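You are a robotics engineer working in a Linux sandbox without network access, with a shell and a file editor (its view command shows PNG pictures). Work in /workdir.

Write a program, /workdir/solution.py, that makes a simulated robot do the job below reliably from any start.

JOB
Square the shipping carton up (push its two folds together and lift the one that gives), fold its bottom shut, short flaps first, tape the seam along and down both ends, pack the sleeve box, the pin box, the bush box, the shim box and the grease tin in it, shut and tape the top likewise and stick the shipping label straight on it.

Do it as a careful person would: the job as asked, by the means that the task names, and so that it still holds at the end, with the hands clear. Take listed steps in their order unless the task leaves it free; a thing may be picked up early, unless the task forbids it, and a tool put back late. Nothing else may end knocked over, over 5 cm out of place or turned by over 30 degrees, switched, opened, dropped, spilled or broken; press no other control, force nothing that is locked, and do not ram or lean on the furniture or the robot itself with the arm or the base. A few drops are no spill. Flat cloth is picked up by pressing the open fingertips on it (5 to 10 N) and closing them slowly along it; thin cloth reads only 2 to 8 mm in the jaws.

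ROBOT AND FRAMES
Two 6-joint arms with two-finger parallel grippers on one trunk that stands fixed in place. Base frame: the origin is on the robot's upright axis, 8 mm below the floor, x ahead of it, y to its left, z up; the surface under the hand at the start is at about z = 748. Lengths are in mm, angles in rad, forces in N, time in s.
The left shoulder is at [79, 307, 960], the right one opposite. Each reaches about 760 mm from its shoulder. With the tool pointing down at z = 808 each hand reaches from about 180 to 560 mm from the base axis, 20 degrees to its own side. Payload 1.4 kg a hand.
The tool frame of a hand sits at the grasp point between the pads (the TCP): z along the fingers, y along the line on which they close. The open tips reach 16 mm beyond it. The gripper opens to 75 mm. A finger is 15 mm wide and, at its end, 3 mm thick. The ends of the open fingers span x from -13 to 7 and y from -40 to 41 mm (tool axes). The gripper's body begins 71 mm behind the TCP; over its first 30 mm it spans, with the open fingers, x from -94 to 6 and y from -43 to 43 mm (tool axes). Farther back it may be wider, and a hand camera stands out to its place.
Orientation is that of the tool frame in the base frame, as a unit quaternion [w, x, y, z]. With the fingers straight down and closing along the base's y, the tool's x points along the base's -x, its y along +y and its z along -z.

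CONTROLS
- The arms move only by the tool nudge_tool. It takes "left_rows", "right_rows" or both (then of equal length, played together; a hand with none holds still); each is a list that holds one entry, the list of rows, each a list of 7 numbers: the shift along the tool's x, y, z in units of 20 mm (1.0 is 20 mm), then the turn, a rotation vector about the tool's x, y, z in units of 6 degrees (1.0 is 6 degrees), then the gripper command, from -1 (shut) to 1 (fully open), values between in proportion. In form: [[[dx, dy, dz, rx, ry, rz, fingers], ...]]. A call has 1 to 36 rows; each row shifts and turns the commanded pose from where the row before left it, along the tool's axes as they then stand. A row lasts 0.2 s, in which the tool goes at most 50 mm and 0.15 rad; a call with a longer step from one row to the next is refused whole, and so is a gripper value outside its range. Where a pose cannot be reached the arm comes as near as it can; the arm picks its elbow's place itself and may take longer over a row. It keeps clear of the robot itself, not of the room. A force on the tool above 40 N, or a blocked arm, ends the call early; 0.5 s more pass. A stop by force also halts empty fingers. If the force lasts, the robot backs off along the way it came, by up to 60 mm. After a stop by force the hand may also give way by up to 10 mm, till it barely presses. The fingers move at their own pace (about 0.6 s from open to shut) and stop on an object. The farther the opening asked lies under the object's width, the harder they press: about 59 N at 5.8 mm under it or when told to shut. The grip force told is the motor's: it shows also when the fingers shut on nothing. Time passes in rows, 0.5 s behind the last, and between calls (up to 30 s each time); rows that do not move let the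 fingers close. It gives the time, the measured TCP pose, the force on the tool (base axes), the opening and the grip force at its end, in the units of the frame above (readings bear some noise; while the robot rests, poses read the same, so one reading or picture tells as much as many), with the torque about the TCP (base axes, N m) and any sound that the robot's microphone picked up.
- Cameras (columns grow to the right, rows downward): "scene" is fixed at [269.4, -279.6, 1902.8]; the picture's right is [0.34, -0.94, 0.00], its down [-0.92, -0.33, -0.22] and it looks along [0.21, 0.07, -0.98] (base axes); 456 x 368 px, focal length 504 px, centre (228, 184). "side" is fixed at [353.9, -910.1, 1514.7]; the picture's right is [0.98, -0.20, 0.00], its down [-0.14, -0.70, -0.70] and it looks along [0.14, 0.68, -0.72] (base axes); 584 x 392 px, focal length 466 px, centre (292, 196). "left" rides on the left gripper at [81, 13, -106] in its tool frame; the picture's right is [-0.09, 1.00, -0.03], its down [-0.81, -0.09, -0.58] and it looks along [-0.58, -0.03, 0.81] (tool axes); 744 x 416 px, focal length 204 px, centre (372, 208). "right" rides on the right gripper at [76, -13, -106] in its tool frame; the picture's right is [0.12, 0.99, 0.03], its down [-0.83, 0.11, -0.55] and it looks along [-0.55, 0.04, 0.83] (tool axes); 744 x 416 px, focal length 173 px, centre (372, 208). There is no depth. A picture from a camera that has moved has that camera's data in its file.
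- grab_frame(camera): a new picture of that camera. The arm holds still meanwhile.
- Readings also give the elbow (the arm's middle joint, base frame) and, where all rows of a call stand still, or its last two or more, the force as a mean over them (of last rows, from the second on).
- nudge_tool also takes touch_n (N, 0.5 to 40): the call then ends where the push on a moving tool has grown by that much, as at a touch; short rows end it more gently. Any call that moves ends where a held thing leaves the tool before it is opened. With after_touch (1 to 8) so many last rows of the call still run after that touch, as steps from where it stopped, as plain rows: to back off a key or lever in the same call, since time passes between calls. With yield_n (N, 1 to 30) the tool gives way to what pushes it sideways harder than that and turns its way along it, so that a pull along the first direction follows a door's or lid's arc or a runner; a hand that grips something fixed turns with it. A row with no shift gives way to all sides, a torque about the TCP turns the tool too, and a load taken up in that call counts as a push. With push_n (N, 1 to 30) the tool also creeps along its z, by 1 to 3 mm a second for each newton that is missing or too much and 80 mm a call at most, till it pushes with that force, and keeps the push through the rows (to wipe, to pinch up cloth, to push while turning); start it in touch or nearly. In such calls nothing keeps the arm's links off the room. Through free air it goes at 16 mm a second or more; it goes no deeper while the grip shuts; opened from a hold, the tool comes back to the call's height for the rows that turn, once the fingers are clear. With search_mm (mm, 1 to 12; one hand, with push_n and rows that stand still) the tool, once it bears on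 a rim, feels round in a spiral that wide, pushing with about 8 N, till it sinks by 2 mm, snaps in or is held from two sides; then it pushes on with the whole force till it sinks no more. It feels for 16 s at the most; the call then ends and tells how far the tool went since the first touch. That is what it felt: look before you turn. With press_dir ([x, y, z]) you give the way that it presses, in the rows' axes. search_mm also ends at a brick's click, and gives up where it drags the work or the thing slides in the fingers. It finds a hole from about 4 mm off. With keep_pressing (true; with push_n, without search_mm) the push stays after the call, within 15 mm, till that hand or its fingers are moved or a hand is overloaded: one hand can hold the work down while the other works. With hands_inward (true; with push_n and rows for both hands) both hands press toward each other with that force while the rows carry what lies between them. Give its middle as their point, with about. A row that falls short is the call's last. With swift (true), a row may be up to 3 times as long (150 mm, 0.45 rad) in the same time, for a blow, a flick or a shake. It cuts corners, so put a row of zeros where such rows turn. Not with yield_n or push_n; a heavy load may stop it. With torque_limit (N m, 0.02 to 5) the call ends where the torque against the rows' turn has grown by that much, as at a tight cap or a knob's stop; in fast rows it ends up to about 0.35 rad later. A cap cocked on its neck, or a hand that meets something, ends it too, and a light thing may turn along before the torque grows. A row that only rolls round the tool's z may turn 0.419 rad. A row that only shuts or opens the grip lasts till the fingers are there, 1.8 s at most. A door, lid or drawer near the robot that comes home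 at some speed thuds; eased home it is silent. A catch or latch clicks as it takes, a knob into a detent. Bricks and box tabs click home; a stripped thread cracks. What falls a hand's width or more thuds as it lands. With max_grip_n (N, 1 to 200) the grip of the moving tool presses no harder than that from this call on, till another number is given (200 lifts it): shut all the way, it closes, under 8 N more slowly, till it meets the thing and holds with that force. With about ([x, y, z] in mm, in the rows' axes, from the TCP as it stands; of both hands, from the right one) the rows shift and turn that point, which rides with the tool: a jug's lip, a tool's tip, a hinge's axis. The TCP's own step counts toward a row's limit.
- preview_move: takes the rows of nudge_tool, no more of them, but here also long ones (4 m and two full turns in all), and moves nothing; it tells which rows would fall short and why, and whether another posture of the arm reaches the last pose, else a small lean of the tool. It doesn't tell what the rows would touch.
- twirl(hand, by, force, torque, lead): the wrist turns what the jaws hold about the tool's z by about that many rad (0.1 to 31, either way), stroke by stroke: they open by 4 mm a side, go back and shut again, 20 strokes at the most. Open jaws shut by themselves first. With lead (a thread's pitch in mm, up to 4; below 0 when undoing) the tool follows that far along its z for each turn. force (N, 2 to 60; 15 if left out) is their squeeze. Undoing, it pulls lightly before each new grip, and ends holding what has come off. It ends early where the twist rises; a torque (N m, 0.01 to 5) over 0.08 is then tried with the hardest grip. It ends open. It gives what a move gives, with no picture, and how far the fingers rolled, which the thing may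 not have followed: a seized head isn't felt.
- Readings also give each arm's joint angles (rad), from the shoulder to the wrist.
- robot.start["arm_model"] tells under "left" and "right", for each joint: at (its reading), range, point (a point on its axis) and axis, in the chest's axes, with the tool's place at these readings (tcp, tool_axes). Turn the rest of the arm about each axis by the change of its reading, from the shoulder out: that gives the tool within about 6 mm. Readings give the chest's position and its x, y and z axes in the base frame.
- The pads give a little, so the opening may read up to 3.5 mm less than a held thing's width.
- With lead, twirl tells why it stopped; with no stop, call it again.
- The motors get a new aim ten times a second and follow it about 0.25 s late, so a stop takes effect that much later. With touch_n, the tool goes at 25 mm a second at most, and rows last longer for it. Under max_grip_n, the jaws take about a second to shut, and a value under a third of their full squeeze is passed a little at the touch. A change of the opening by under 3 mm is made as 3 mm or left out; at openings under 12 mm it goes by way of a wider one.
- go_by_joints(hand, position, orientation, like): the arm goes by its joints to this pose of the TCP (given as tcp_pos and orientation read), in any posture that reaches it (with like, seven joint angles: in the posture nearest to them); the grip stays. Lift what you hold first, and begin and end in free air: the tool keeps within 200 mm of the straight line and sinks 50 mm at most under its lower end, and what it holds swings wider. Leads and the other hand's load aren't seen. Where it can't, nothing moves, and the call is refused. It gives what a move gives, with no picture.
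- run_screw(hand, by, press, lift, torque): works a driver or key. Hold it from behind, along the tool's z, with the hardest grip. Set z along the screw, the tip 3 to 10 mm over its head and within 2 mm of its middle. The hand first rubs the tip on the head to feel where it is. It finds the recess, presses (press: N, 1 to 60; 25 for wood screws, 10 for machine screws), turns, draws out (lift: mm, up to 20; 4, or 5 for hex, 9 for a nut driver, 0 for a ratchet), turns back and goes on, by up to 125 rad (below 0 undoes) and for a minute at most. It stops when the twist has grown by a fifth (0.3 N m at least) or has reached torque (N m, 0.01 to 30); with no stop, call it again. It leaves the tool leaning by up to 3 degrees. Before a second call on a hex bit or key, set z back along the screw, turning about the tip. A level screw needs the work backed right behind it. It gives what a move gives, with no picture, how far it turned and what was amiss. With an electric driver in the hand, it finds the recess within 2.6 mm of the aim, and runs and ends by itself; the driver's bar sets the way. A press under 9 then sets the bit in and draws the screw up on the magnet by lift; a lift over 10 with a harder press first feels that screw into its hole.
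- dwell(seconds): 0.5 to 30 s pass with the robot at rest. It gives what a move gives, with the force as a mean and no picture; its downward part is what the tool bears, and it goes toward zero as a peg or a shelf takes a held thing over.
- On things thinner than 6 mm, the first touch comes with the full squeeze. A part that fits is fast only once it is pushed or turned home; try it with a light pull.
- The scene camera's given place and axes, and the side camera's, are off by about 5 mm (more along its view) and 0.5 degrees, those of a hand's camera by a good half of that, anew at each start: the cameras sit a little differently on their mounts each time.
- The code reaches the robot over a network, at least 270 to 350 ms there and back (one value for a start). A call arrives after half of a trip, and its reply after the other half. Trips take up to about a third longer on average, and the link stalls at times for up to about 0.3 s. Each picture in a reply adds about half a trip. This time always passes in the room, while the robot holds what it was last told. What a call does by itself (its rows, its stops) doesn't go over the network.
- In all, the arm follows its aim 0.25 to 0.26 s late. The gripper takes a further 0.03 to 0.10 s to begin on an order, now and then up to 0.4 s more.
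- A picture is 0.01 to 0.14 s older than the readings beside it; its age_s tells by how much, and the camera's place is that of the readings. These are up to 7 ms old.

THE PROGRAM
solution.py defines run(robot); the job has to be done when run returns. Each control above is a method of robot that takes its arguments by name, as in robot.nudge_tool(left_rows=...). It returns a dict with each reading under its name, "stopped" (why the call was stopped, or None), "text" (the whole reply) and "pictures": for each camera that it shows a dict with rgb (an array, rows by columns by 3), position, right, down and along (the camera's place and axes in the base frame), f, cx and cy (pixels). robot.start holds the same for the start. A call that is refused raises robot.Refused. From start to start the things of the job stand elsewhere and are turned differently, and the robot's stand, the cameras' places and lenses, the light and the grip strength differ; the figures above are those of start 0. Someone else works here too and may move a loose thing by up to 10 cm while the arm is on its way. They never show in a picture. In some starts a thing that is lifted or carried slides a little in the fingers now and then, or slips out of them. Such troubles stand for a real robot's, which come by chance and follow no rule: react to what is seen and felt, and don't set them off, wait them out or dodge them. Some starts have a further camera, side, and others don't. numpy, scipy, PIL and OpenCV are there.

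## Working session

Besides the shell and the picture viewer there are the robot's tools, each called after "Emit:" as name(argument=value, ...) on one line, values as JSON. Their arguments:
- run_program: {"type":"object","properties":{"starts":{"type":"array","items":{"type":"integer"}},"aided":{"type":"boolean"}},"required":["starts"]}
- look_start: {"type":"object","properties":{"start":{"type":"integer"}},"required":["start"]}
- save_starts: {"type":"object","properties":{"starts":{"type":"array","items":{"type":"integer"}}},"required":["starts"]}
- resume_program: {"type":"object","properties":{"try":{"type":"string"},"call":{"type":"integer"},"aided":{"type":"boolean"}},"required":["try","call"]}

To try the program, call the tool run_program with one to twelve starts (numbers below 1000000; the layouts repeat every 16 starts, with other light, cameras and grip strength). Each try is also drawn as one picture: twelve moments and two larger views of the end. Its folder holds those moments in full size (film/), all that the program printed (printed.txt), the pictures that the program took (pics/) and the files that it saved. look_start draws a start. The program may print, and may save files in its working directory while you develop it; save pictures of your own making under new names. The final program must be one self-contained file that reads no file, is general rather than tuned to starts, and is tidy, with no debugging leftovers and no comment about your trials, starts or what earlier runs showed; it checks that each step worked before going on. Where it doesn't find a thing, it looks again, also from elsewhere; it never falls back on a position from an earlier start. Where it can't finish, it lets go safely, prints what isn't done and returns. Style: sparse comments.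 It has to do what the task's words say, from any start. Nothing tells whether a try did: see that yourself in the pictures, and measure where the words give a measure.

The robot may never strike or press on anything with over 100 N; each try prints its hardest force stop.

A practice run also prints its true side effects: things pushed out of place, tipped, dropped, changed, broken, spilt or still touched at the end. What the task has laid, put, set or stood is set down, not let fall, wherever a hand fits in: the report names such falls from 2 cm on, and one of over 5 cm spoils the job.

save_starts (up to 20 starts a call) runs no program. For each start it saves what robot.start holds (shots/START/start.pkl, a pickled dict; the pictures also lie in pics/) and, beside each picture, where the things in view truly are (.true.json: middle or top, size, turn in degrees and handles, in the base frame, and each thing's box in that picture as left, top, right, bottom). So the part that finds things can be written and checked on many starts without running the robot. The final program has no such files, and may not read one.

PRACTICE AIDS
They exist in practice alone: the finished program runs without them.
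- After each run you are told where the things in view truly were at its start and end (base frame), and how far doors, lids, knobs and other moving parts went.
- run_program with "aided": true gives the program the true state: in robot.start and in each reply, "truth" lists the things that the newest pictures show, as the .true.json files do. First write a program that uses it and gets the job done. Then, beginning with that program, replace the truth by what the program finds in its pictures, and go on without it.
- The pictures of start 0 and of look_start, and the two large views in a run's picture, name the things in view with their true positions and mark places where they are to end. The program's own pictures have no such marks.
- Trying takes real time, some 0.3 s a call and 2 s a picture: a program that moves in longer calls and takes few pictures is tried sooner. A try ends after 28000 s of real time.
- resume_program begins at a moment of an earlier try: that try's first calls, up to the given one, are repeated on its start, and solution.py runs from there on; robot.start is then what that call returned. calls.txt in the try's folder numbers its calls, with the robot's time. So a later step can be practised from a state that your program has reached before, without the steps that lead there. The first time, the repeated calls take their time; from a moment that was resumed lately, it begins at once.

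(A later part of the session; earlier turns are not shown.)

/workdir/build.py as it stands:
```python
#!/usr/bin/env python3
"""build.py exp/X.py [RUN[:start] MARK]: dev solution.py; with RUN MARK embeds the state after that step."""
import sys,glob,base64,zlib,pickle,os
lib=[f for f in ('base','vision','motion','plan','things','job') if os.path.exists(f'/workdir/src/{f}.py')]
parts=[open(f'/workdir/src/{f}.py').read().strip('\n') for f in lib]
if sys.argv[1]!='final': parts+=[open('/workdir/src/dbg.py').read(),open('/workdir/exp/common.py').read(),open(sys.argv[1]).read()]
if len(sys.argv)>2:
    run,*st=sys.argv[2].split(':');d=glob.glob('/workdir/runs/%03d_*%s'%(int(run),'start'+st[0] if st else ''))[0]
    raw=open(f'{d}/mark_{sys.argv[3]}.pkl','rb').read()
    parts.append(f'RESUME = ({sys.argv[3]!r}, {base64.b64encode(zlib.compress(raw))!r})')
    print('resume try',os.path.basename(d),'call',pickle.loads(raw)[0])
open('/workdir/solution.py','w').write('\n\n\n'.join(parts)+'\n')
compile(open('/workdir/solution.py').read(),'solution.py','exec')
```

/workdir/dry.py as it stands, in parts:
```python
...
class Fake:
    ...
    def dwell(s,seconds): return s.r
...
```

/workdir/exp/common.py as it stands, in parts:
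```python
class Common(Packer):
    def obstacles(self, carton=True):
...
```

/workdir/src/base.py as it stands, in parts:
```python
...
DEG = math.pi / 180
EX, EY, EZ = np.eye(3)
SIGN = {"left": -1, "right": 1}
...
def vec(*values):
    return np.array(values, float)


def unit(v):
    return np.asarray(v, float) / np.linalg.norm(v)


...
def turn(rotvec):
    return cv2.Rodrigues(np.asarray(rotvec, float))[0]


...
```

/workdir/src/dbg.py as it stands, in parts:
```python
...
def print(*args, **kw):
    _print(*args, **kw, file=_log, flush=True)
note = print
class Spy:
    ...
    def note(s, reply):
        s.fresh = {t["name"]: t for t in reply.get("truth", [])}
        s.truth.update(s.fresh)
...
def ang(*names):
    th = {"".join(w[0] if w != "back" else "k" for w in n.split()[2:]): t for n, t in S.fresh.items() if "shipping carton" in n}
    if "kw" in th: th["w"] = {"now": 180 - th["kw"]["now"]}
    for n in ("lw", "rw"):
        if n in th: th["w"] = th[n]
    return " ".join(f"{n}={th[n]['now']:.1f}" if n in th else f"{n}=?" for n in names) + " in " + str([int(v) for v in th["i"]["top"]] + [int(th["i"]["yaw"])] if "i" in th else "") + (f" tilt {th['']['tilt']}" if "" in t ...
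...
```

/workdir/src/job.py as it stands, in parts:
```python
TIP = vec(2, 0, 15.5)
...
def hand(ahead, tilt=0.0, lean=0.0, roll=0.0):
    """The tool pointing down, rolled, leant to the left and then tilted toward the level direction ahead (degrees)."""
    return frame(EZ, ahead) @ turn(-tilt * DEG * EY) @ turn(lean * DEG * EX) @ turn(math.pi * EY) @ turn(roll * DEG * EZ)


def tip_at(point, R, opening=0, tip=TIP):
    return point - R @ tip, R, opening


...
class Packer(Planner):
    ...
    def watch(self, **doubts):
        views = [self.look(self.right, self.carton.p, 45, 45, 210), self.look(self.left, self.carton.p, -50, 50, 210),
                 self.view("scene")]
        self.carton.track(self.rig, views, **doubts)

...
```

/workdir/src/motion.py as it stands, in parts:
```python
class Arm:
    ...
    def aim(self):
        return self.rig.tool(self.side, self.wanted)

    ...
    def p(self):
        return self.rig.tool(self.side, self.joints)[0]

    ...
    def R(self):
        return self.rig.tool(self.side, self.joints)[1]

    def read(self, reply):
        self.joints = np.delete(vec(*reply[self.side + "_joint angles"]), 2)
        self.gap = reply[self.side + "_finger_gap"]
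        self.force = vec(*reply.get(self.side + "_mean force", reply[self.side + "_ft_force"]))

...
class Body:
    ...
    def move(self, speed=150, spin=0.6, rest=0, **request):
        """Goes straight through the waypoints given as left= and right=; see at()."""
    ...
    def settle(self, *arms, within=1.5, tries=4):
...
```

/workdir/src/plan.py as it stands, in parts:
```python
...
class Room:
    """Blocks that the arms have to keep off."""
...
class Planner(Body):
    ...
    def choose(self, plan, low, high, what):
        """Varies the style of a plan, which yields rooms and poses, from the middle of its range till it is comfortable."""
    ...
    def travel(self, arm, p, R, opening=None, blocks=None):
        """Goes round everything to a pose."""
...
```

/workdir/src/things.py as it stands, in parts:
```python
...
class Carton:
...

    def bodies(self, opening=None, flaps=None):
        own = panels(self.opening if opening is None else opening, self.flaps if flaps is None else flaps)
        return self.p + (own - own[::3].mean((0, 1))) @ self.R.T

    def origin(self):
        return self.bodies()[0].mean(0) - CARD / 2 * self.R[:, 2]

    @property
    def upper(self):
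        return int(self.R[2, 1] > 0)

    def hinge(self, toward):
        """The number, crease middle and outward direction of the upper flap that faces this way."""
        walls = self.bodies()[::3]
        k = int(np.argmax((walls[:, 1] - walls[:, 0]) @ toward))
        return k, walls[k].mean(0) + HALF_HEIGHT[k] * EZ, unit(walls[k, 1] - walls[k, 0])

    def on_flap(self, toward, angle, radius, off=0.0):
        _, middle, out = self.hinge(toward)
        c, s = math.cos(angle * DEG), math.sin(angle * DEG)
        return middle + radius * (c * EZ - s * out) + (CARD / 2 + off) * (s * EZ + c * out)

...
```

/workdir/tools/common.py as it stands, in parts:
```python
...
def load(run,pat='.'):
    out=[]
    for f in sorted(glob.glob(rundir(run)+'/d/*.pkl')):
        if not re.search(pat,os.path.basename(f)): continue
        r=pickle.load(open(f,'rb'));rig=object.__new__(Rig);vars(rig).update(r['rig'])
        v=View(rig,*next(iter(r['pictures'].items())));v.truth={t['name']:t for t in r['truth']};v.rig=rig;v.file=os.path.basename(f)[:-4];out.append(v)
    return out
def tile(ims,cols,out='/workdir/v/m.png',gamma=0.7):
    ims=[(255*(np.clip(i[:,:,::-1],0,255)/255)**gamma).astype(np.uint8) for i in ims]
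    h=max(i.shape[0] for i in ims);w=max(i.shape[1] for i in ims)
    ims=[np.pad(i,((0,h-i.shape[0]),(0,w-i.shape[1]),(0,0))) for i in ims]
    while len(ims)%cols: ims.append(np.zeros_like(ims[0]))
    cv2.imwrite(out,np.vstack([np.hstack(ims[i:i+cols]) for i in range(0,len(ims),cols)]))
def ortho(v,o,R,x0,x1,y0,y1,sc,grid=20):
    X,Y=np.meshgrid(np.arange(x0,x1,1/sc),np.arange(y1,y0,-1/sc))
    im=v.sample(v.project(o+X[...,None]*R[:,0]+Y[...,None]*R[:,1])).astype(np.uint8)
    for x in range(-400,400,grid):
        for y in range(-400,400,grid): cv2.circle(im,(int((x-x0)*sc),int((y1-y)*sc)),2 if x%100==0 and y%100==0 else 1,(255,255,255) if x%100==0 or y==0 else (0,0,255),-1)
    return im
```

Emit:
resume_program(try="053_start6", call=135, aided=true)

```text
start 6: the program ran to its end; ended at 411 s after 20 calls; force stops 0; side effects: none; picture: runs/054_start6/film.png
truly, at the start (base frame, mm): shipping carton middle [510.0, -92.0, 750.0], turned -80.0 degrees; sleeve box middle [406.0, 142.0, 762.0], turned -83.0 degrees; shipping carton inside top [469.0, -99.0, 826.0], turned -80.0 degrees; pin box middle [507.0, 183.0, 762.0], turned 64.0 degrees; bush box middle [390.0, 277.0, 764.0], turned 160.0 degrees; shim box middle [563.0, 117.0, 761.0], turned 174.0 degrees; grease tin middle [547.0, 291.0, 763.0], turned 33.0 degrees; shipping label middle [667.0, 138.0, 823.0], turned -92.0 degrees; shipping carton left bottom flap middle [423.0, -72.0, 756.0], turned to 0.0 degrees (shut 90.0, open 0.0); shipping carton front bottom flap middle [426.0, -107.0, 750.0], turned to 0.0 degrees (shut 90.0, open 0.0); shipping carton left wall middle [504.0, -57.0, 756.0], turned to 2.0 degrees (shut 90.0, open 0.0); shipping carton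 back bottom flap middle [453.0, -255.0, 759.0], turned to 0.0 degrees (shut 90.0, open 0.0); shipping carton right bottom flap middle [463.0, -289.0, 752.0], turned to -0.0 degrees (shut 90.0, open 0.0); shipping carton back wall middle [538.0, -239.0, 759.0], turned to 178.0 degrees (shut 90.0, open 0.0); shipping carton left top flap middle [585.0, -42.0, 756.0], turned to 0.0 degrees (shut 90.0, open 0.0); shipping carton front top flap middle [595.0, -76.0, 750.0], turned to 0.0 degrees (shut 90.0, open 0.0)
truly, at the end (base frame, mm): shipping carton middle [436.0, -141.0, 872.0], turned -100.0 degrees; sleeve box middle [406.0, 142.0, 762.0], turned -83.0 degrees; shipping carton inside top [511.0, -154.0, 914.0], turned -100.0 degrees; pin box middle [507.0, 183.0, 762.0], turned 64.0 degrees; bush box middle [390.0, 277.0, 764.0], turned 160.0 degrees; shim box middle [562.0, 120.0, 761.0], turned 177.0 degrees; grease tin middle [547.0, 291.0, 763.0], turned 33.0 degrees; shipping label middle [667.0, 138.0, 823.0], turned -92.0 degrees; shipping carton back bottom flap middle [557.0, -162.0, 943.0], turned to 52.3 degrees (shut 90.0, open 0.0); shipping carton front bottom flap middle [443.0, -142.0, 958.0], turned to 11.3 degrees (shut 90.0, open 0.0); shipping carton right bottom flap middle [499.0, -227.0, 916.0], turned to 90.5 degrees (shut 90.0, open 0.0); shipping carton left bottom flap middle [524.0, -81.0, 916.0], turned to 89.7 degrees (shut 90.0, open 0.0); shipping carton back wall middle [587.0, -167.0, 872.0], turned to 90.3 degrees (shut 90.0, open 0.0); shipping carton right wall middle [493.0, -264.0, 872.0], turned to 89.7 degrees (shut 90.0, open 0.0); shipping carton left wall middle [530.0, -44.0, 872.0], turned to 89.7 degrees (shut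 90.0, open 0.0); shipping carton front top flap middle [435.0, -140.0, 786.0], turned to -1.3 degrees (shut 90.0, open 0.0)
truly, parts that move: shipping carton left bottom flap turns from 90 (shut) to 0 (open) degrees: 0 at the start, 0 to 151.2 on the way, 89.7 at the end; shipping carton front bottom flap turns from 90 (shut) to 0 (open) degrees: 0 at the start, 0 to 23.9 on the way, 11.3 at the end; shipping carton left wall turns from 90 (shut) to 0 (open) degrees: 2 at the start, 2 to 90.9 on the way, 89.7 at the end; shipping carton back bottom flap turns from 90 (shut) to 0 (open) degrees: 0 at the start, 0 to 90 on the way, 52.3 at the end; shipping carton right bottom flap turns from 90 (shut) to 0 (open) degrees: -0 at the start, -0 to 151 on the way, 90.5 at the end; shipping carton back wall turns from 90 (shut) to 0 (open) degrees: 178 at the start, 89.1 to 178 on the way, 90.3 at the end; shipping carton left top flap turns from 90 (shut) to 0 (open) degrees: 0 at the start, 0 to 1.4 on the way, 1.3 at the end; shipping carton front top flap turns from 90 (shut) to 0 (open) degrees: 0 at the start, -8.9 to 1.2 on the way, -1.3 at the end
```

```bash
cd /workdir && ./lg; ./tx;  GAMMA=0.7 ./mont.py last 'left|right' 2 0.7
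```

```text
fold the long flaps [ 10.1  58.2 102.7   3.3  47.1 104.8] 0.7 899 0.70 1r ball[2, 6, -20]@[544, -179, 1000] | 0.71 1r J4 | 0.85 0 arms
30 lbf=89.7 rbf=90.6 fbf=14.7 kbf=21.8 w=90.1 in [463, -153, 914, -96] tilt 90 [-12.8   0.5  -2.2] [ 7.1 -2.1 -1.9] [-11.9   5.4   2.7] [11.8 -1.2  3.3]
60 lbf=89.7 rbf=90.6 fbf=22.9 kbf=33.1 w=90.2 in [466, -153, 914, -96] tilt 90 [-31.2  -4.7  -2.4] [21.7 -2.7  9.6] [-11.6   4.    6.7] [10.2 -1.1  5.6]
90 lbf=89.6 rbf=90.6 fbf=23.8 kbf=68.7 w=90.7 in [478, -156, 913, -96] tilt 90 [-36.   -9.8   8.8] [26.3 -3.  13.2] [-7.4  2.2 13.4] [ 6.7 -0.6  6.4]
8 lbf=89.7 rbf=90.6 fbf=23.9 kbf=89.9 w=90.7 in [483, -156, 912, -96] tilt 91 [-31.1  -9.9   6.1] [ 4.4 -7.8 -2.6] [-6.4  0.9 14.5] [ 3.2 -0.1  5.4]
lbf=89.7 rbf=90.6 fbf=23.9 kbf=90.0 w=90.7 in [483, -156, 912, -96] tilt 91
lbf=89.7 rbf=90.5 fbf=11.3 kbf=52.3 w=89.7 in [511, -154, 914, -100] tilt 90
lbf=89.7 rbf=90.5 fbf=11.3 kbf=52.3 w=89.7 in [511, -154, 914, -100] tilt 90
== longs call 155 t 410
/workdir/runs/054_start6 4
```

View /workdir/v/m.png

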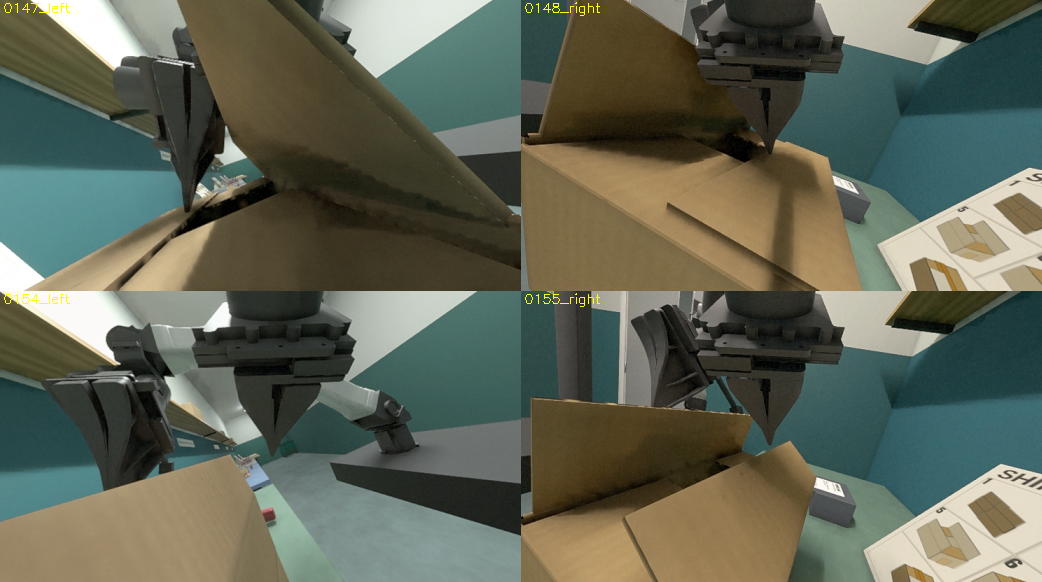

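```bash
cd /workdir
cat >> src/job.py <<'E'

    def crease(self, toward, goal, force, low, high):
        """Folds two opposite flaps at once, so that the pushes on the carton cancel. The right hand's faces this way."""
        carton = self.carton
        ahead = np.cross(EZ, carton.seam)
        numbers = [carton.hinge(s * toward)[0] for s in SIGN.values()]
        rest = np.delete(carton.bodies(), [3 * k + 1 + carton.upper for k in numbers], axis=0)
        rooms = Room(self.obstacles()), Room(self.obstacles(False) + list(rest))

        def pose(side, angle, style, off=0, force=0):
            s = SIGN[side]
            tilt, lean, roll = np.reshape(style, (2, 3))[int(s > 0)]
            point = carton.on_flap(s * toward, angle, 62 - angle / 30, off + 3)
            inward = carton.on_flap(s * toward, angle, 0) - carton.on_flap(s * toward, angle, 0, 1)
            return *tip_at(point, hand(ahead, tilt, s * lean, -s * roll)), force * inward

        def plan(*style):
            for room, angle, off in ((rooms[1], goal, 0), (rooms[0], 0, 14), (rooms[1], 0.6 * goal, 0)):
                yield room, {side: pose(side, angle, style, off) for side in SIGN}

        style = self.choose(plan, low, high, "fold the flaps")
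        for side, arm in self.arms.items():
            self.travel(arm, *pose(side, 0, style, 20)[:3])
        self.move(**{side: pose(side, 0, style, 8) for side in SIGN}, speed=40)
        self.settle(*self.arms.values())
        self.move(**{side: pose(side, 0, style) for side in SIGN}, speed=20)
        angles, forces, asked = np.zeros(2), np.full(2, force), 0
        for _ in range(18):
            steps = np.linspace(asked, min(goal, angles.min() + 12 + asked / 6), 5)[1:]
            asked = steps[-1]
            self.move(**{side: [pose(side, a, style, 0, f * min(1, a / 12)) for a in steps]
                         for side, f in zip(SIGN, forces)}, speed=40, rest=1)
            for k, arm in enumerate(self.arms.values()):
                _, middle, out = carton.hinge(SIGN[arm.side] * toward)
                reach = arm.p + arm.R @ TIP - middle
                angles[k] = math.atan2(-reach @ out, reach[2]) / DEG + 4.5
            forces = np.clip(forces + 0.09 * (asked - angles), 0.4 * force, 2 * force)
            note(round(asked), angles, forces, ang("lbf", "rbf", "fbf", "kbf") if not carton.upper else ang("ltf", "rtf", "ftf", "ktf"), self.left.p - self.left.aim[0], self.right.p - self.right.aim[0])
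            if angles.min() > goal - 4:
                break
        self.robot.dwell(seconds=4)
        back = np.linspace(goal, 0.6 * goal - 15, 6)
        self.move(**{side: [pose(side, a, style, 0, f * max(0, 1 - k / 3)) for k, a in enumerate(back)]
                     + [pose(side, back[-1], style, 25)] for side, f in zip(SIGN, forces)}, speed=50)
        carton.flaps[carton.upper, numbers] = 0.59 * goal * DEG
        self.left.idle = self.right.idle = True
E
python3 - <<'E'
s=open('/workdir/src/things.py').read()
s=s.replace('''    def hinge(self''','''    @property
    def seam(self):
        """The long direction, to the right."""
        return self.R[:, 0] * np.sign(-self.R[1, 0])

    def hinge(self''')
open('/workdir/src/things.py','w').write(s)
E
cat > exp/g1.py <<'E'
class Job(Common):
    def shorts(self):
        self.crease(self.carton.seam, 148, 3.8, (-10, 15, 60) * 2, (40, 32, 120) * 2)
        print(ang("lbf", "rbf"))
    def longs(self):
        self.crease(np.cross(EZ, self.carton.seam), 90, 5.5, (0, 35, 70, -30, 35, 70), (40, 65, 110, 20, 65, 110))
        print(ang("fbf", "kbf"))
        self.watch(shift=15, flaps=np.array([[.2], [0]]))
STEPS = ["shorts", "longs"]
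E
./build.py exp/g1.py 51 stand && ./dry.py 6
```

```text
resume try 051_start6 call 119
dry 26 calls 61 s
fold the flaps [14.8 26.3 81.4  2.8 27.3 87.4] 0.37 899 0.37 0r ball[-4, -12, -44]@[464, -250, 928] | 0.38 0l ball[-4, -12, -44]@[437, -52, 924] | 0.40 2 arms
== longs call 150 t 61
```

Emit:
resume_program(try="051_start6", call=119, aided=true)

```text
start 6: the program ran to its end; ended at 432 s after 47 calls; force stops 0; side effects: none; picture: runs/055_start6/film.png
truly, at the start (base frame, mm): shipping carton middle [510.0, -92.0, 750.0], turned -80.0 degrees; sleeve box middle [406.0, 142.0, 762.0], turned -83.0 degrees; shipping carton inside top [469.0, -99.0, 826.0], turned -80.0 degrees; pin box middle [507.0, 183.0, 762.0], turned 64.0 degrees; bush box middle [390.0, 277.0, 764.0], turned 160.0 degrees; shim box middle [563.0, 117.0, 761.0], turned 174.0 degrees; grease tin middle [547.0, 291.0, 763.0], turned 33.0 degrees; shipping label middle [667.0, 138.0, 823.0], turned -92.0 degrees; shipping carton left bottom flap middle [423.0, -72.0, 756.0], turned to 0.0 degrees (shut 90.0, open 0.0); shipping carton front bottom flap middle [426.0, -107.0, 750.0], turned to 0.0 degrees (shut 90.0, open 0.0); shipping carton left wall middle [504.0, -57.0, 756.0], turned to 2.0 degrees (shut 90.0, open 0.0); shipping carton back bottom flap middle [453.0, -255.0, 759.0], turned to 0.0 degrees (shut 90.0, open 0.0); shipping carton right bottom flap middle [463.0, -289.0, 752.0], turned to -0.0 degrees (shut 90.0, open 0.0); shipping carton back wall middle [538.0, -239.0, 759.0], turned to 178.0 degrees (shut 90.0, open 0.0); shipping carton left top flap middle [585.0, -42.0, 756.0], turned to 0.0 degrees (shut 90.0, open 0.0);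 shipping carton front top flap middle [595.0, -76.0, 750.0], turned to 0.0 degrees (shut 90.0, open 0.0)
truly, at the end (base frame, mm): shipping carton middle [439.0, -147.0, 872.0], turned -106.0 degrees; sleeve box middle [406.0, 142.0, 762.0], turned -83.0 degrees; shipping carton inside top [513.0, -168.0, 914.0], turned -106.0 degrees; pin box middle [507.0, 183.0, 762.0], turned 64.0 degrees; bush box middle [390.0, 277.0, 764.0], turned 160.0 degrees; shim box middle [562.0, 120.0, 761.0], turned 177.0 degrees; grease tin middle [547.0, 291.0, 763.0], turned 33.0 degrees; shipping label middle [667.0, 138.0, 823.0], turned -92.0 degrees; shipping carton front bottom flap middle [449.0, -150.0, 957.0], turned to 15.5 degrees (shut 90.0, open 0.0); shipping carton right bottom flap middle [492.0, -239.0, 917.0], turned to 89.0 degrees (shut 90.0, open 0.0); shipping carton right wall middle [482.0, -276.0, 872.0], turned to 89.9 degrees (shut 90.0, open 0.0); shipping carton left bottom flap middle [534.0, -97.0, 916.0], turned to 90.7 degrees (shut 90.0, open 0.0); shipping carton left wall middle [544.0, -61.0, 872.0], turned to 89.9 degrees (shut 90.0, open 0.0); shipping carton back bottom flap middle [568.0, -184.0, 953.0], turned to 30.8 degrees (shut 90.0, open 0.0); shipping carton front top flap middle [440.0, -147.0, 786.0], turned to 1.8 degrees (shut 90.0, open 0.0); shipping carton right top flap middle [482.0, -276.0, 790.0], turned to -0.0 degrees (shut 90.0, open 0.0)
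truly, parts that move: shipping carton left bottom flap turns from 90 (shut) to 0 (open) degrees: 0 at the start, 0 to 152.3 on the way, 90.7 at the end; shipping carton front bottom flap turns from 90 (shut) to 0 (open) degrees: 0 at the start, 0 to 34.5 on the way, 15.5 at the end; shipping carton left wall turns from 90 (shut) to 0 (open) degrees: 2 at the start, 2 to 91.9 on the way, 89.9 at the end; shipping carton back bottom flap turns from 90 (shut) to 0 (open) degrees: 0 at the start, 0 to 56.3 on the way, 30.8 at the end; shipping carton right bottom flap turns from 90 (shut) to 0 (open) degrees: -0 at the start, -0 to 149.4 on the way, 89 at the end; shipping carton back wall turns from 90 (shut) to 0 (open) degrees: 178 at the start, 88.1 to 178 on the way, 90.1 at the end; shipping carton left top flap turns from 90 (shut) to 0 (open) degrees: 0 at the start, 0 to 1.4 on the way, 1.3 at the end; shipping carton front top flap turns from 90 (shut) to 0 (open) degrees: 0 at the start, -2.1 to 4.6 on the way, 1.8 at the end
```

```bash
cd /workdir && ./lg; ./tx;  GAMMA=0.7 ./mont.py last 'left|right' 2 0.7
```

```text
fold the flaps [14.8 26.3 81.4  2.8 27.3 87.4] 0.37 899 0.37 0r ball[-4, -12, -44]@[464, -250, 928] | 0.38 0l ball[-4, -12, -44]@[437, -52, 924] | 0.40 2 arms
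12 [11.8 10.7] [3.8 3.9] lbf=13.8 rbf=12.7 fbf=-0.0 kbf=0.0 in [460, -150, 914, -92] tilt 90 [ 1.7  0.2 -0.2] [-0.6 -1.5 -0.6]
25 [21.5 23.1] [4.1 4.1] lbf=22.5 rbf=24.5 fbf=-0.0 kbf=0.0 in [460, -150, 914, -92] tilt 90 [ 0.   4.  -2.3] [-0.8 -2.4 -2. ]
38 [36.7 37.1] [4.2 4.1] lbf=36.8 rbf=37.4 fbf=-0.0 kbf=0.0 in [460, -150, 914, -92] tilt 90 [-1.   3.2 -3.5] [-0.2 -2.1 -2.5]
55 [57.9 56.4] [3.9 4. ] lbf=56.2 rbf=55.2 fbf=-0.0 kbf=0.0 in [460, -150, 914, -92] tilt 90 [-1.   2.4 -5.7] [ 0.3 -2.1 -3.7]
78 [86.8 79.1] [3.1 3.8] lbf=85.8 rbf=77.8 fbf=-0.0 kbf=0.0 in [460, -150, 914, -92] tilt 90 [ -1.4   4.5 -10.3] [ 0.7 -3.5 -2.8]
104 [111.6 108.7] [2.4 3.4] lbf=114.5 rbf=108.6 fbf=-0.0 kbf=0.0 in [460, -150, 914, -92] tilt 90 [ 0.4  4.7 -6.7] [ 1.6 -7.7 -3. ]
138 [141.8 142.6] [2.1 3. ] lbf=143.4 rbf=141.3 fbf=-0.0 kbf=? in [460, -150, 914, -92] tilt 90 [-2.   1.  -4.9] [-2.3 -2.9 -3.8]
148 [151.1 150.4] [1.8 2.8] lbf=152.0 rbf=149.2 fbf=-0.0 kbf=? in [460, -150, 914, -92] tilt 90 [-2.2  1.  -4.7] [-0.8 -1.5 -2.6]
lbf=90.9 rbf=89.2 in [460, -150, 914, -92] tilt 90
== shorts call 135 t 369
fold the flaps [ 27.8  56.2 107.2  13.7  49.2  77.5] 1.0 26 
12 [11.6 14.7] [5.5 5.3] lbf=90.9 rbf=89.1 fbf=12.6 kbf=15.3 in [461, -150, 914, -93] tilt 90 [-0.6  2.9 -2.2] [-2.4  0.4 -1.7]
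26 [23.8 23.4] [5.7 5.5] lbf=90.9 rbf=89.1 fbf=19.7 kbf=25.8 in [467, -153, 914, -96] tilt 90 [-2.   2.2 -0.5] [ 3.1 -0.  -2.1]
40 [35.6 30.2] [6.1 6.3] lbf=90.8 rbf=89.1 fbf=31.8 kbf=32.5 in [467, -153, 914, -96] tilt 90 [-7.8 -0.1 -5.2] [ 9.6 -0.3  1.8]
49 [45.2 50.8] [6.4 6.1] lbf=90.8 rbf=89.1 fbf=34.5 kbf=56.3 in [473, -154, 914, -96] tilt 90 [-14.2  -2.6 -11.3] [ 2.8 -1.1 -5.7]
65 [92.8 72.5] [3.9 5.5] lbf=90.8 rbf=89.1 fbf=7.9 kbf=30.8 in [511, -161, 914, -101] tilt 90 [ -4.5  13.4 -26.9] [-11.1  -3.1  -3.2]
90 [135.6  64.2] [2.2 7.8] lbf=90.8 rbf=89.1 fbf=24.3 kbf=30.8 in [504, -159, 914, -101] tilt 90 [-18.9  10.4 -37.1] [14.  -6.4 20.5]
90 [132.8  66.1] [2.2 9.9] lbf=90.8 rbf=89.1 fbf=25.2 kbf=30.8 in [504, -159, 915, -101] tilt 90 [-17.5  10.5 -35.2] [14.2 -7.4 18.6]
90 [133.3  66.1] [ 2.2 11. ] lbf=90.8 rbf=89.1 fbf=28.5 kbf=30.8 in [503, -159, 915, -101] tilt 90 [-17.7  10.8 -35.5] [17.7 -9.1 16.6]
90 [135.9  68.2] [ 2.2 11. ] lbf=90.8 rbf=89.1 fbf=31.2 kbf=30.8 in [501, -159, 915, -101] tilt 89 [-20.1  10.1 -36.2] [17.8 -9.3 14.8]
90 [135.9  68.2] [ 2.2 11. ] lbf=90.8 rbf=89.1 fbf=31.3 kbf=30.8 in [501, -159, 915, -101] tilt 89 [-20.1  10.1 -36.2] [17.8 -9.3 14.8]
90 [135.9  69.2] [ 2.2 11. ] lbf=90.8 rbf=89.1 fbf=31.3 kbf=30.8 in [501, -159, 915, -101] tilt 89 [-20.1  10.1 -36.2] [17.8 -9.3 13.9]
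90 [135.9  69.2] [ 2.2 11. ] lbf=90.8 rbf=89.1 fbf=31.3 kbf=30.8 in [501, -159, 915, -101] tilt 89 [-20.1  10.1 -36.2] [17.8 -9.3 13.9]
90 [135.9  69.2] [ 2.2 11. ] lbf=90.8 rbf=89.1 fbf=31.4 kbf=30.8 in [501, -159, 915, -101] tilt 89 [-20.1  10.1 -36.2] [17.8 -9.3 13.9]
90 [135.9  69.2] [ 2.2 11. ] lbf=90.8 rbf=89.1 fbf=31.4 kbf=30.8 in [501, -159, 915, -101] tilt 89 [-20.1  10.1 -36.2] [17.8 -9.3 13.9]
90 [135.9  69.3] [ 2.2 11. ] lbf=90.8 rbf=89.0 fbf=31.4 kbf=30.8 in [501, -159, 915, -101] tilt 89 [-20.1  10.1 -36.2] [18.  -9.6 13.8]
90 [135.9  69.3] [ 2.2 11. ] lbf=90.8 rbf=89.0 fbf=31.5 kbf=30.8 in [501, -159, 915, -101] tilt 89 [-20.1  10.1 -36.2] [18.  -9.6 13.8]
90 [135.9  69.3] [ 2.2 11. ] lbf=90.8 rbf=89.0 fbf=31.5 kbf=30.8 in [501, -159, 915, -101] tilt 89 [-20.1  10.1 -36.2] [18.  -9.6 13.8]
90 [135.9  69.3] [ 2.2 11. ] lbf=90.8 rbf=89.0 fbf=31.5 kbf=30.8 in [501, -159, 915, -101] tilt 89 [-20.1  10.1 -36.2] [18.  -9.6 13.8]
fbf=15.5 kbf=30.8 in [513, -168, 914, -106] tilt 90
look [ 45.  45.   0. 210.] 1.0 0 
look [-50.  50.   0. 210.] 1.0 0 
track [ 511.5 -168.4  873.9] [ 53.3 -18.5 -14.6] [90.2 14.8 87.3 30.4 86.6  0.   0.  -0.   0. ] [1.9 1.8 0.3 0.3] 0.44
== longs call 166 t 431
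/workdir/runs/055_start6 2
```

```bash
cd /workdir
python3 - <<'E'
s=open('/workdir/src/job.py').read()
s=s.replace("def crease(self, toward, goal, force, low, high):","def crease(self, toward, goal, force, slope, low, high):")
s=s.replace('''            point = carton.on_flap(s * toward, angle, 62 - angle / 30, off + 3)
            inward = carton.on_flap(s * toward, angle, 0) - carton.on_flap(s * toward, angle, 0, 1)
            return *tip_at(point, hand(ahead, tilt, s * lean, -s * roll)), force * inward
''','''            point = carton.on_flap(s * toward, angle, 57, off + 3 + 19 * math.tan(max(0, slope - angle) * DEG))
            inward = -s * toward * math.cos(max(slope, angle) * DEG) - EZ * math.sin(max(slope, angle) * DEG)
            return *tip_at(point, hand(ahead, tilt, s * lean, -s * roll)), force * inward
''')
s=s.replace('''            for k, arm in enumerate(self.arms.values()):
                _, middle, out = carton.hinge(SIGN[arm.side] * toward)
                reach = arm.p + arm.R @ TIP - middle
                angles[k] = math.atan2(-reach @ out, reach[2]) / DEG + 4.5
''','''            angles = asked + vec(*[(arm.p - arm.aim[0]) @ unit(arm.push) for arm in self.arms.values()])
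''')
open('/workdir/src/job.py','w').write(s)
E
cat > exp/g1.py <<'E'
class Job(Common):
    def shorts(self):
        self.crease(self.carton.seam, 148, 3.8, 14, (-10, 15, 60) * 2, (40, 32, 120) * 2)
        print(ang("lbf", "rbf"))
    def longs(self):
        self.crease(np.cross(EZ, self.carton.seam), 90, 5.0, 45, (-32, 40, 80, 20, 40, 80), (-20, 65, 100, 32, 65, 100))
        print(ang("fbf", "kbf"))
        self.watch(shift=15, flaps=np.array([[.2], [0]]))
STEPS = ["shorts", "longs"]
E
./build.py exp/g1.py 55 shorts && ./dry.py 6 v | head -20
```

```text
resume try 055_start6 call 135
dry 14 calls 38 s
fold the flaps [-20.   58.3 100.   20.2  58.2  80. ] 0.78 899 0.78 0 arms | 0.78 1r ball[-8, 16, -58]@[541, -207, 1021] | 0.78 1l ball[-8, 16, -58]@[375, -92, 1021]
12 [12. 12.] [5. 5.] lbf=? rbf=? fbf=? kbf=? in  [0. 0. 0.] [0. 0. 0.]
26 [26. 26.] [5. 5.] lbf=? rbf=? fbf=? kbf=? in  [0. 0. 0.] [0. 0. 0.]
42 [42.3 42.3] [5. 5.] lbf=? rbf=? fbf=? kbf=? in  [0. 0. 0.] [0. 0. 0.]
61 [61.4 61.4] [5. 5.] lbf=? rbf=? fbf=? kbf=? in  [0. 0. 0.] [0. 0. 0.]
84 [83.6 83.6] [5. 5.] lbf=? rbf=? fbf=? kbf=? in  [0. 0. 0.] [0. 0. 0.]
90 [90. 90.] [5. 5.] lbf=? rbf=? fbf=? kbf=? in  [0. 0. 0.] [0. 0. 0.]
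fbf=? kbf=? in 
look [ 45.  45.   0. 210.] 1.0 0 
look [-50.  50.   0. 210.] 1.0 0 
track [ 458.2 -149.9  873.9] [0. 0. 0.] [90.7 53.1 87.3 53.1 87.3  0.   0.  -0.   0. ] [0. 0. 0. 0.] 0.8
== longs call 153 t 38

== longs call 153 t 38
```

Emit:
resume_program(try="055_start6", call=135, aided=true)

```text
start 6: the program ran to its end; ended at 421 s after 22 calls; force stops 0; side effects: none; picture: runs/056_start6/film.png
truly, at the start (base frame, mm): shipping carton middle [510.0, -92.0, 750.0], turned -80.0 degrees; sleeve box middle [406.0, 142.0, 762.0], turned -83.0 degrees; shipping carton inside top [469.0, -99.0, 826.0], turned -80.0 degrees; pin box middle [507.0, 183.0, 762.0], turned 64.0 degrees; bush box middle [390.0, 277.0, 764.0], turned 160.0 degrees; shim box middle [563.0, 117.0, 761.0], turned 174.0 degrees; grease tin middle [547.0, 291.0, 763.0], turned 33.0 degrees; shipping label middle [667.0, 138.0, 823.0], turned -92.0 degrees; shipping carton left bottom flap middle [423.0, -72.0, 756.0], turned to 0.0 degrees (shut 90.0, open 0.0); shipping carton front bottom flap middle [426.0, -107.0, 750.0], turned to 0.0 degrees (shut 90.0, open 0.0); shipping carton left wall middle [504.0, -57.0, 756.0], turned to 2.0 degrees (shut 90.0, open 0.0); shipping carton back bottom flap middle [453.0, -255.0, 759.0], turned to 0.0 degrees (shut 90.0, open 0.0); shipping carton right bottom flap middle [463.0, -289.0, 752.0], turned to -0.0 degrees (shut 90.0, open 0.0); shipping carton back wall middle [538.0, -239.0, 759.0], turned to 178.0 degrees (shut 90.0, open 0.0); shipping carton left top flap middle [585.0, -42.0, 756.0], turned to 0.0 degrees (shut 90.0, open 0.0); shipping carton front top flap middle [595.0, -76.0, 750.0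], turned to 0.0 degrees (shut 90.0, open 0.0)
truly, at the end (base frame, mm): shipping carton middle [382.0, -131.0, 872.0], turned -106.0 degrees; sleeve box middle [406.0, 142.0, 762.0], turned -83.0 degrees; shipping carton inside top [456.0, -152.0, 914.0], turned -106.0 degrees; pin box middle [507.0, 183.0, 762.0], turned 64.0 degrees; bush box middle [390.0, 277.0, 764.0], turned 160.0 degrees; shim box middle [562.0, 120.0, 761.0], turned 177.0 degrees; grease tin middle [547.0, 291.0, 763.0], turned 33.0 degrees; shipping label middle [667.0, 138.0, 823.0], turned -92.0 degrees; shipping carton right bottom flap middle [434.0, -220.0, 917.0], turned to 89.2 degrees (shut 90.0, open 0.0); shipping carton front bottom flap middle [411.0, -139.0, 944.0], turned to 52.2 degrees (shut 90.0, open 0.0); shipping carton left bottom flap middle [478.0, -80.0, 916.0], turned to 90.9 degrees (shut 90.0, open 0.0); shipping carton right wall middle [425.0, -257.0, 872.0], turned to 91.7 degrees (shut 90.0, open 0.0); shipping carton left wall middle [488.0, -43.0, 872.0], turned to 91.7 degrees (shut 90.0, open 0.0); shipping carton back bottom flap middle [502.0, -161.0, 944.0], turned to 52.1 degrees (shut 90.0, open 0.0); shipping carton right top flap middle [425.0, -257.0, 790.0], turned to -0.0 degrees (shut 90.0, open 0.0); shipping carton front top flap middle [383.0, -131.0, 786.0], turned to 1.6 degrees (shut 90.0, open 0.0)
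truly, parts that move: shipping carton left bottom flap turns from 90 (shut) to 0 (open) degrees: 0 at the start, 0 to 152.3 on the way, 90.9 at the end; shipping carton front bottom flap turns from 90 (shut) to 0 (open) degrees: 0 at the start, 0 to 90.3 on the way, 52.2 at the end; shipping carton left wall turns from 90 (shut) to 0 (open) degrees: 2 at the start, 2 to 92.4 on the way, 91.7 at the end; shipping carton back bottom flap turns from 90 (shut) to 0 (open) degrees: 0 at the start, 0 to 90.3 on the way, 52.1 at the end; shipping carton right bottom flap turns from 90 (shut) to 0 (open) degrees: -0 at the start, -0 to 149.4 on the way, 89.2 at the end; shipping carton back wall turns from 90 (shut) to 0 (open) degrees: 178 at the start, 87.6 to 178 on the way, 88.3 at the end; shipping carton left top flap turns from 90 (shut) to 0 (open) degrees: 0 at the start, 0 to 1.4 on the way, 1.3 at the end; shipping carton front top flap turns from 90 (shut) to 0 (open) degrees: 0 at the start, 0 to 1.6 on the way, 1.6 at the end
```

```bash
cd /workdir && ./lg | cut -c1-170; ./tx;  GAMMA=0.7 ./mont.py last 'left|right' 2 0.7
```

```text
fold the flaps [-20.   58.3 100.   20.2  58.2  80. ] 0.78 899 0.78 0 arms | 0.78 1r ball[-8, 16, -58]@[541, -207, 1021] | 0.78 1l ball[-8, 16, -58]@[375, -92, 1021]
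12 [15.5 18.1] [4.7 4.4] lbf=90.9 rbf=89.1 fbf=14.0 kbf=13.6 in [460, -153, 914, -98] tilt 90 [ 0.2  4.2 -5. ] [-2.7 -2.1 -6.1]
30 [32.5 27.8] [4.4 4.6] lbf=90.9 rbf=89.1 fbf=29.6 kbf=18.9 in [456, -151, 914, -106] tilt 90 [-2.2  8.  -6.6] [ 4.4 -5.5 -2.1]
45 [36.2 38.5] [5.2 5.2] lbf=90.9 rbf=89.1 fbf=35.1 kbf=32.1 in [458, -153, 914, -106] tilt 90 [-12.3   6.2  -0.5] [ 7.5 -4.3  1.2]
56 [46.8 42.2] [6.  6.4] lbf=90.9 rbf=89.1 fbf=45.4 kbf=34.8 in [458, -153, 914, -106] tilt 90 [-13.8   4.2   1.3] [12.8 -3.7  7.5]
64 [61.8 51.6] [6.1 7.4] lbf=90.9 rbf=89.1 fbf=62.0 kbf=41.4 in [457, -153, 914, -106] tilt 90 [-10.9   3.   -3.6] [13.1 -4.   6.8]
74 [80.7 72.7] [5.6 7.6] lbf=90.9 rbf=89.5 fbf=82.1 kbf=67.6 in [456, -153, 914, -106] tilt 90 [-7.4  2.7 -8.9] [ 7.2 -3.2 -0.6]
90 [91.1 91.9] [5.5 7.4] lbf=90.9 rbf=90.2 fbf=90.3 kbf=90.3 in [455, -152, 914, -106] tilt 90 [-2.2  0.5 -1.1] [ 3.3 -4.4 -1.9]
fbf=52.2 kbf=52.1 in [456, -152, 914, -106] tilt 90
look [ 45.  45.   0. 210.] 1.0 0 
look [-50.  50.   0. 210.] 1.0 0 
track [ 455.7 -151.1  873.9] [ -2.6  -1.2 -15.2] [92.1 53.2 87.3 53.3 87.3  0.   0.  -0.   0. ] [1.9 1.8 0.3 0.3] 0.35
== longs call 157 t 420
/workdir/runs/056_start6 2
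```

```bash
cd /workdir
GAMMA=0.7 ./mont.py 34 '0054|0062|0070|0078' 2 1
```

```text
/workdir/runs/034_start6 4
```

View /workdir/v/m.png

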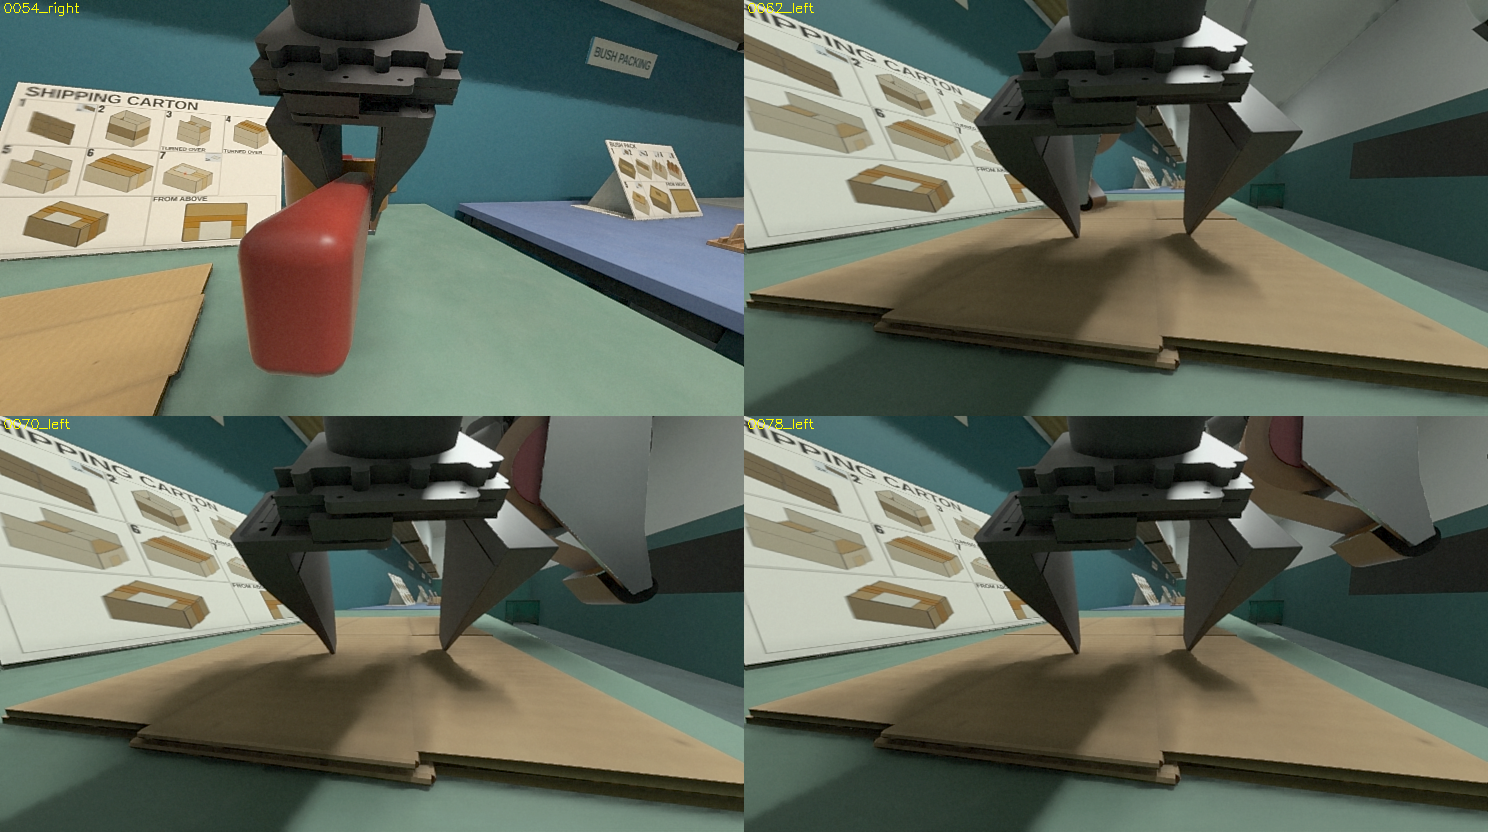

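```bash
cd /workdir && cat > /tmp/g.py <<'E'
exec(open('/workdir/tools/common.py').read())
ims=[]
for v in load(34,'0070|0078'):
    ims.append(cv2.resize(np.ascontiguousarray(v.rgb[::-1,::-1][0:220,480:744]),None,fx=2.5,fy=2.5,interpolation=cv2.INTER_CUBIC))
vs=load(33)
print([(v.file,v.p.round()) for v in vs])
for v in vs:
    g=v.truth.get('red tape gun')
    if g and v.name!='scene': ims.append(ortho(v,vec(*g['centre'][:2],v.rig.table+50),turn(g['yaw']*DEG*EZ),20,185,-90,47,4))
tile(ims[:6],3)
E
python3 /tmp/g.py
```

```text
[('0050_right', array([ 452., -468.,  968.])), ('0052_right', array([ 538., -489.,  980.])), ('0054_right', array([ 614., -536.,  917.])), ('0056_right', array([ 679., -468.,  884.])), ('0059_right', array([ 554., -657.,  876.])), ('0061_right', array([ 429., -615.,  860.]))]
```

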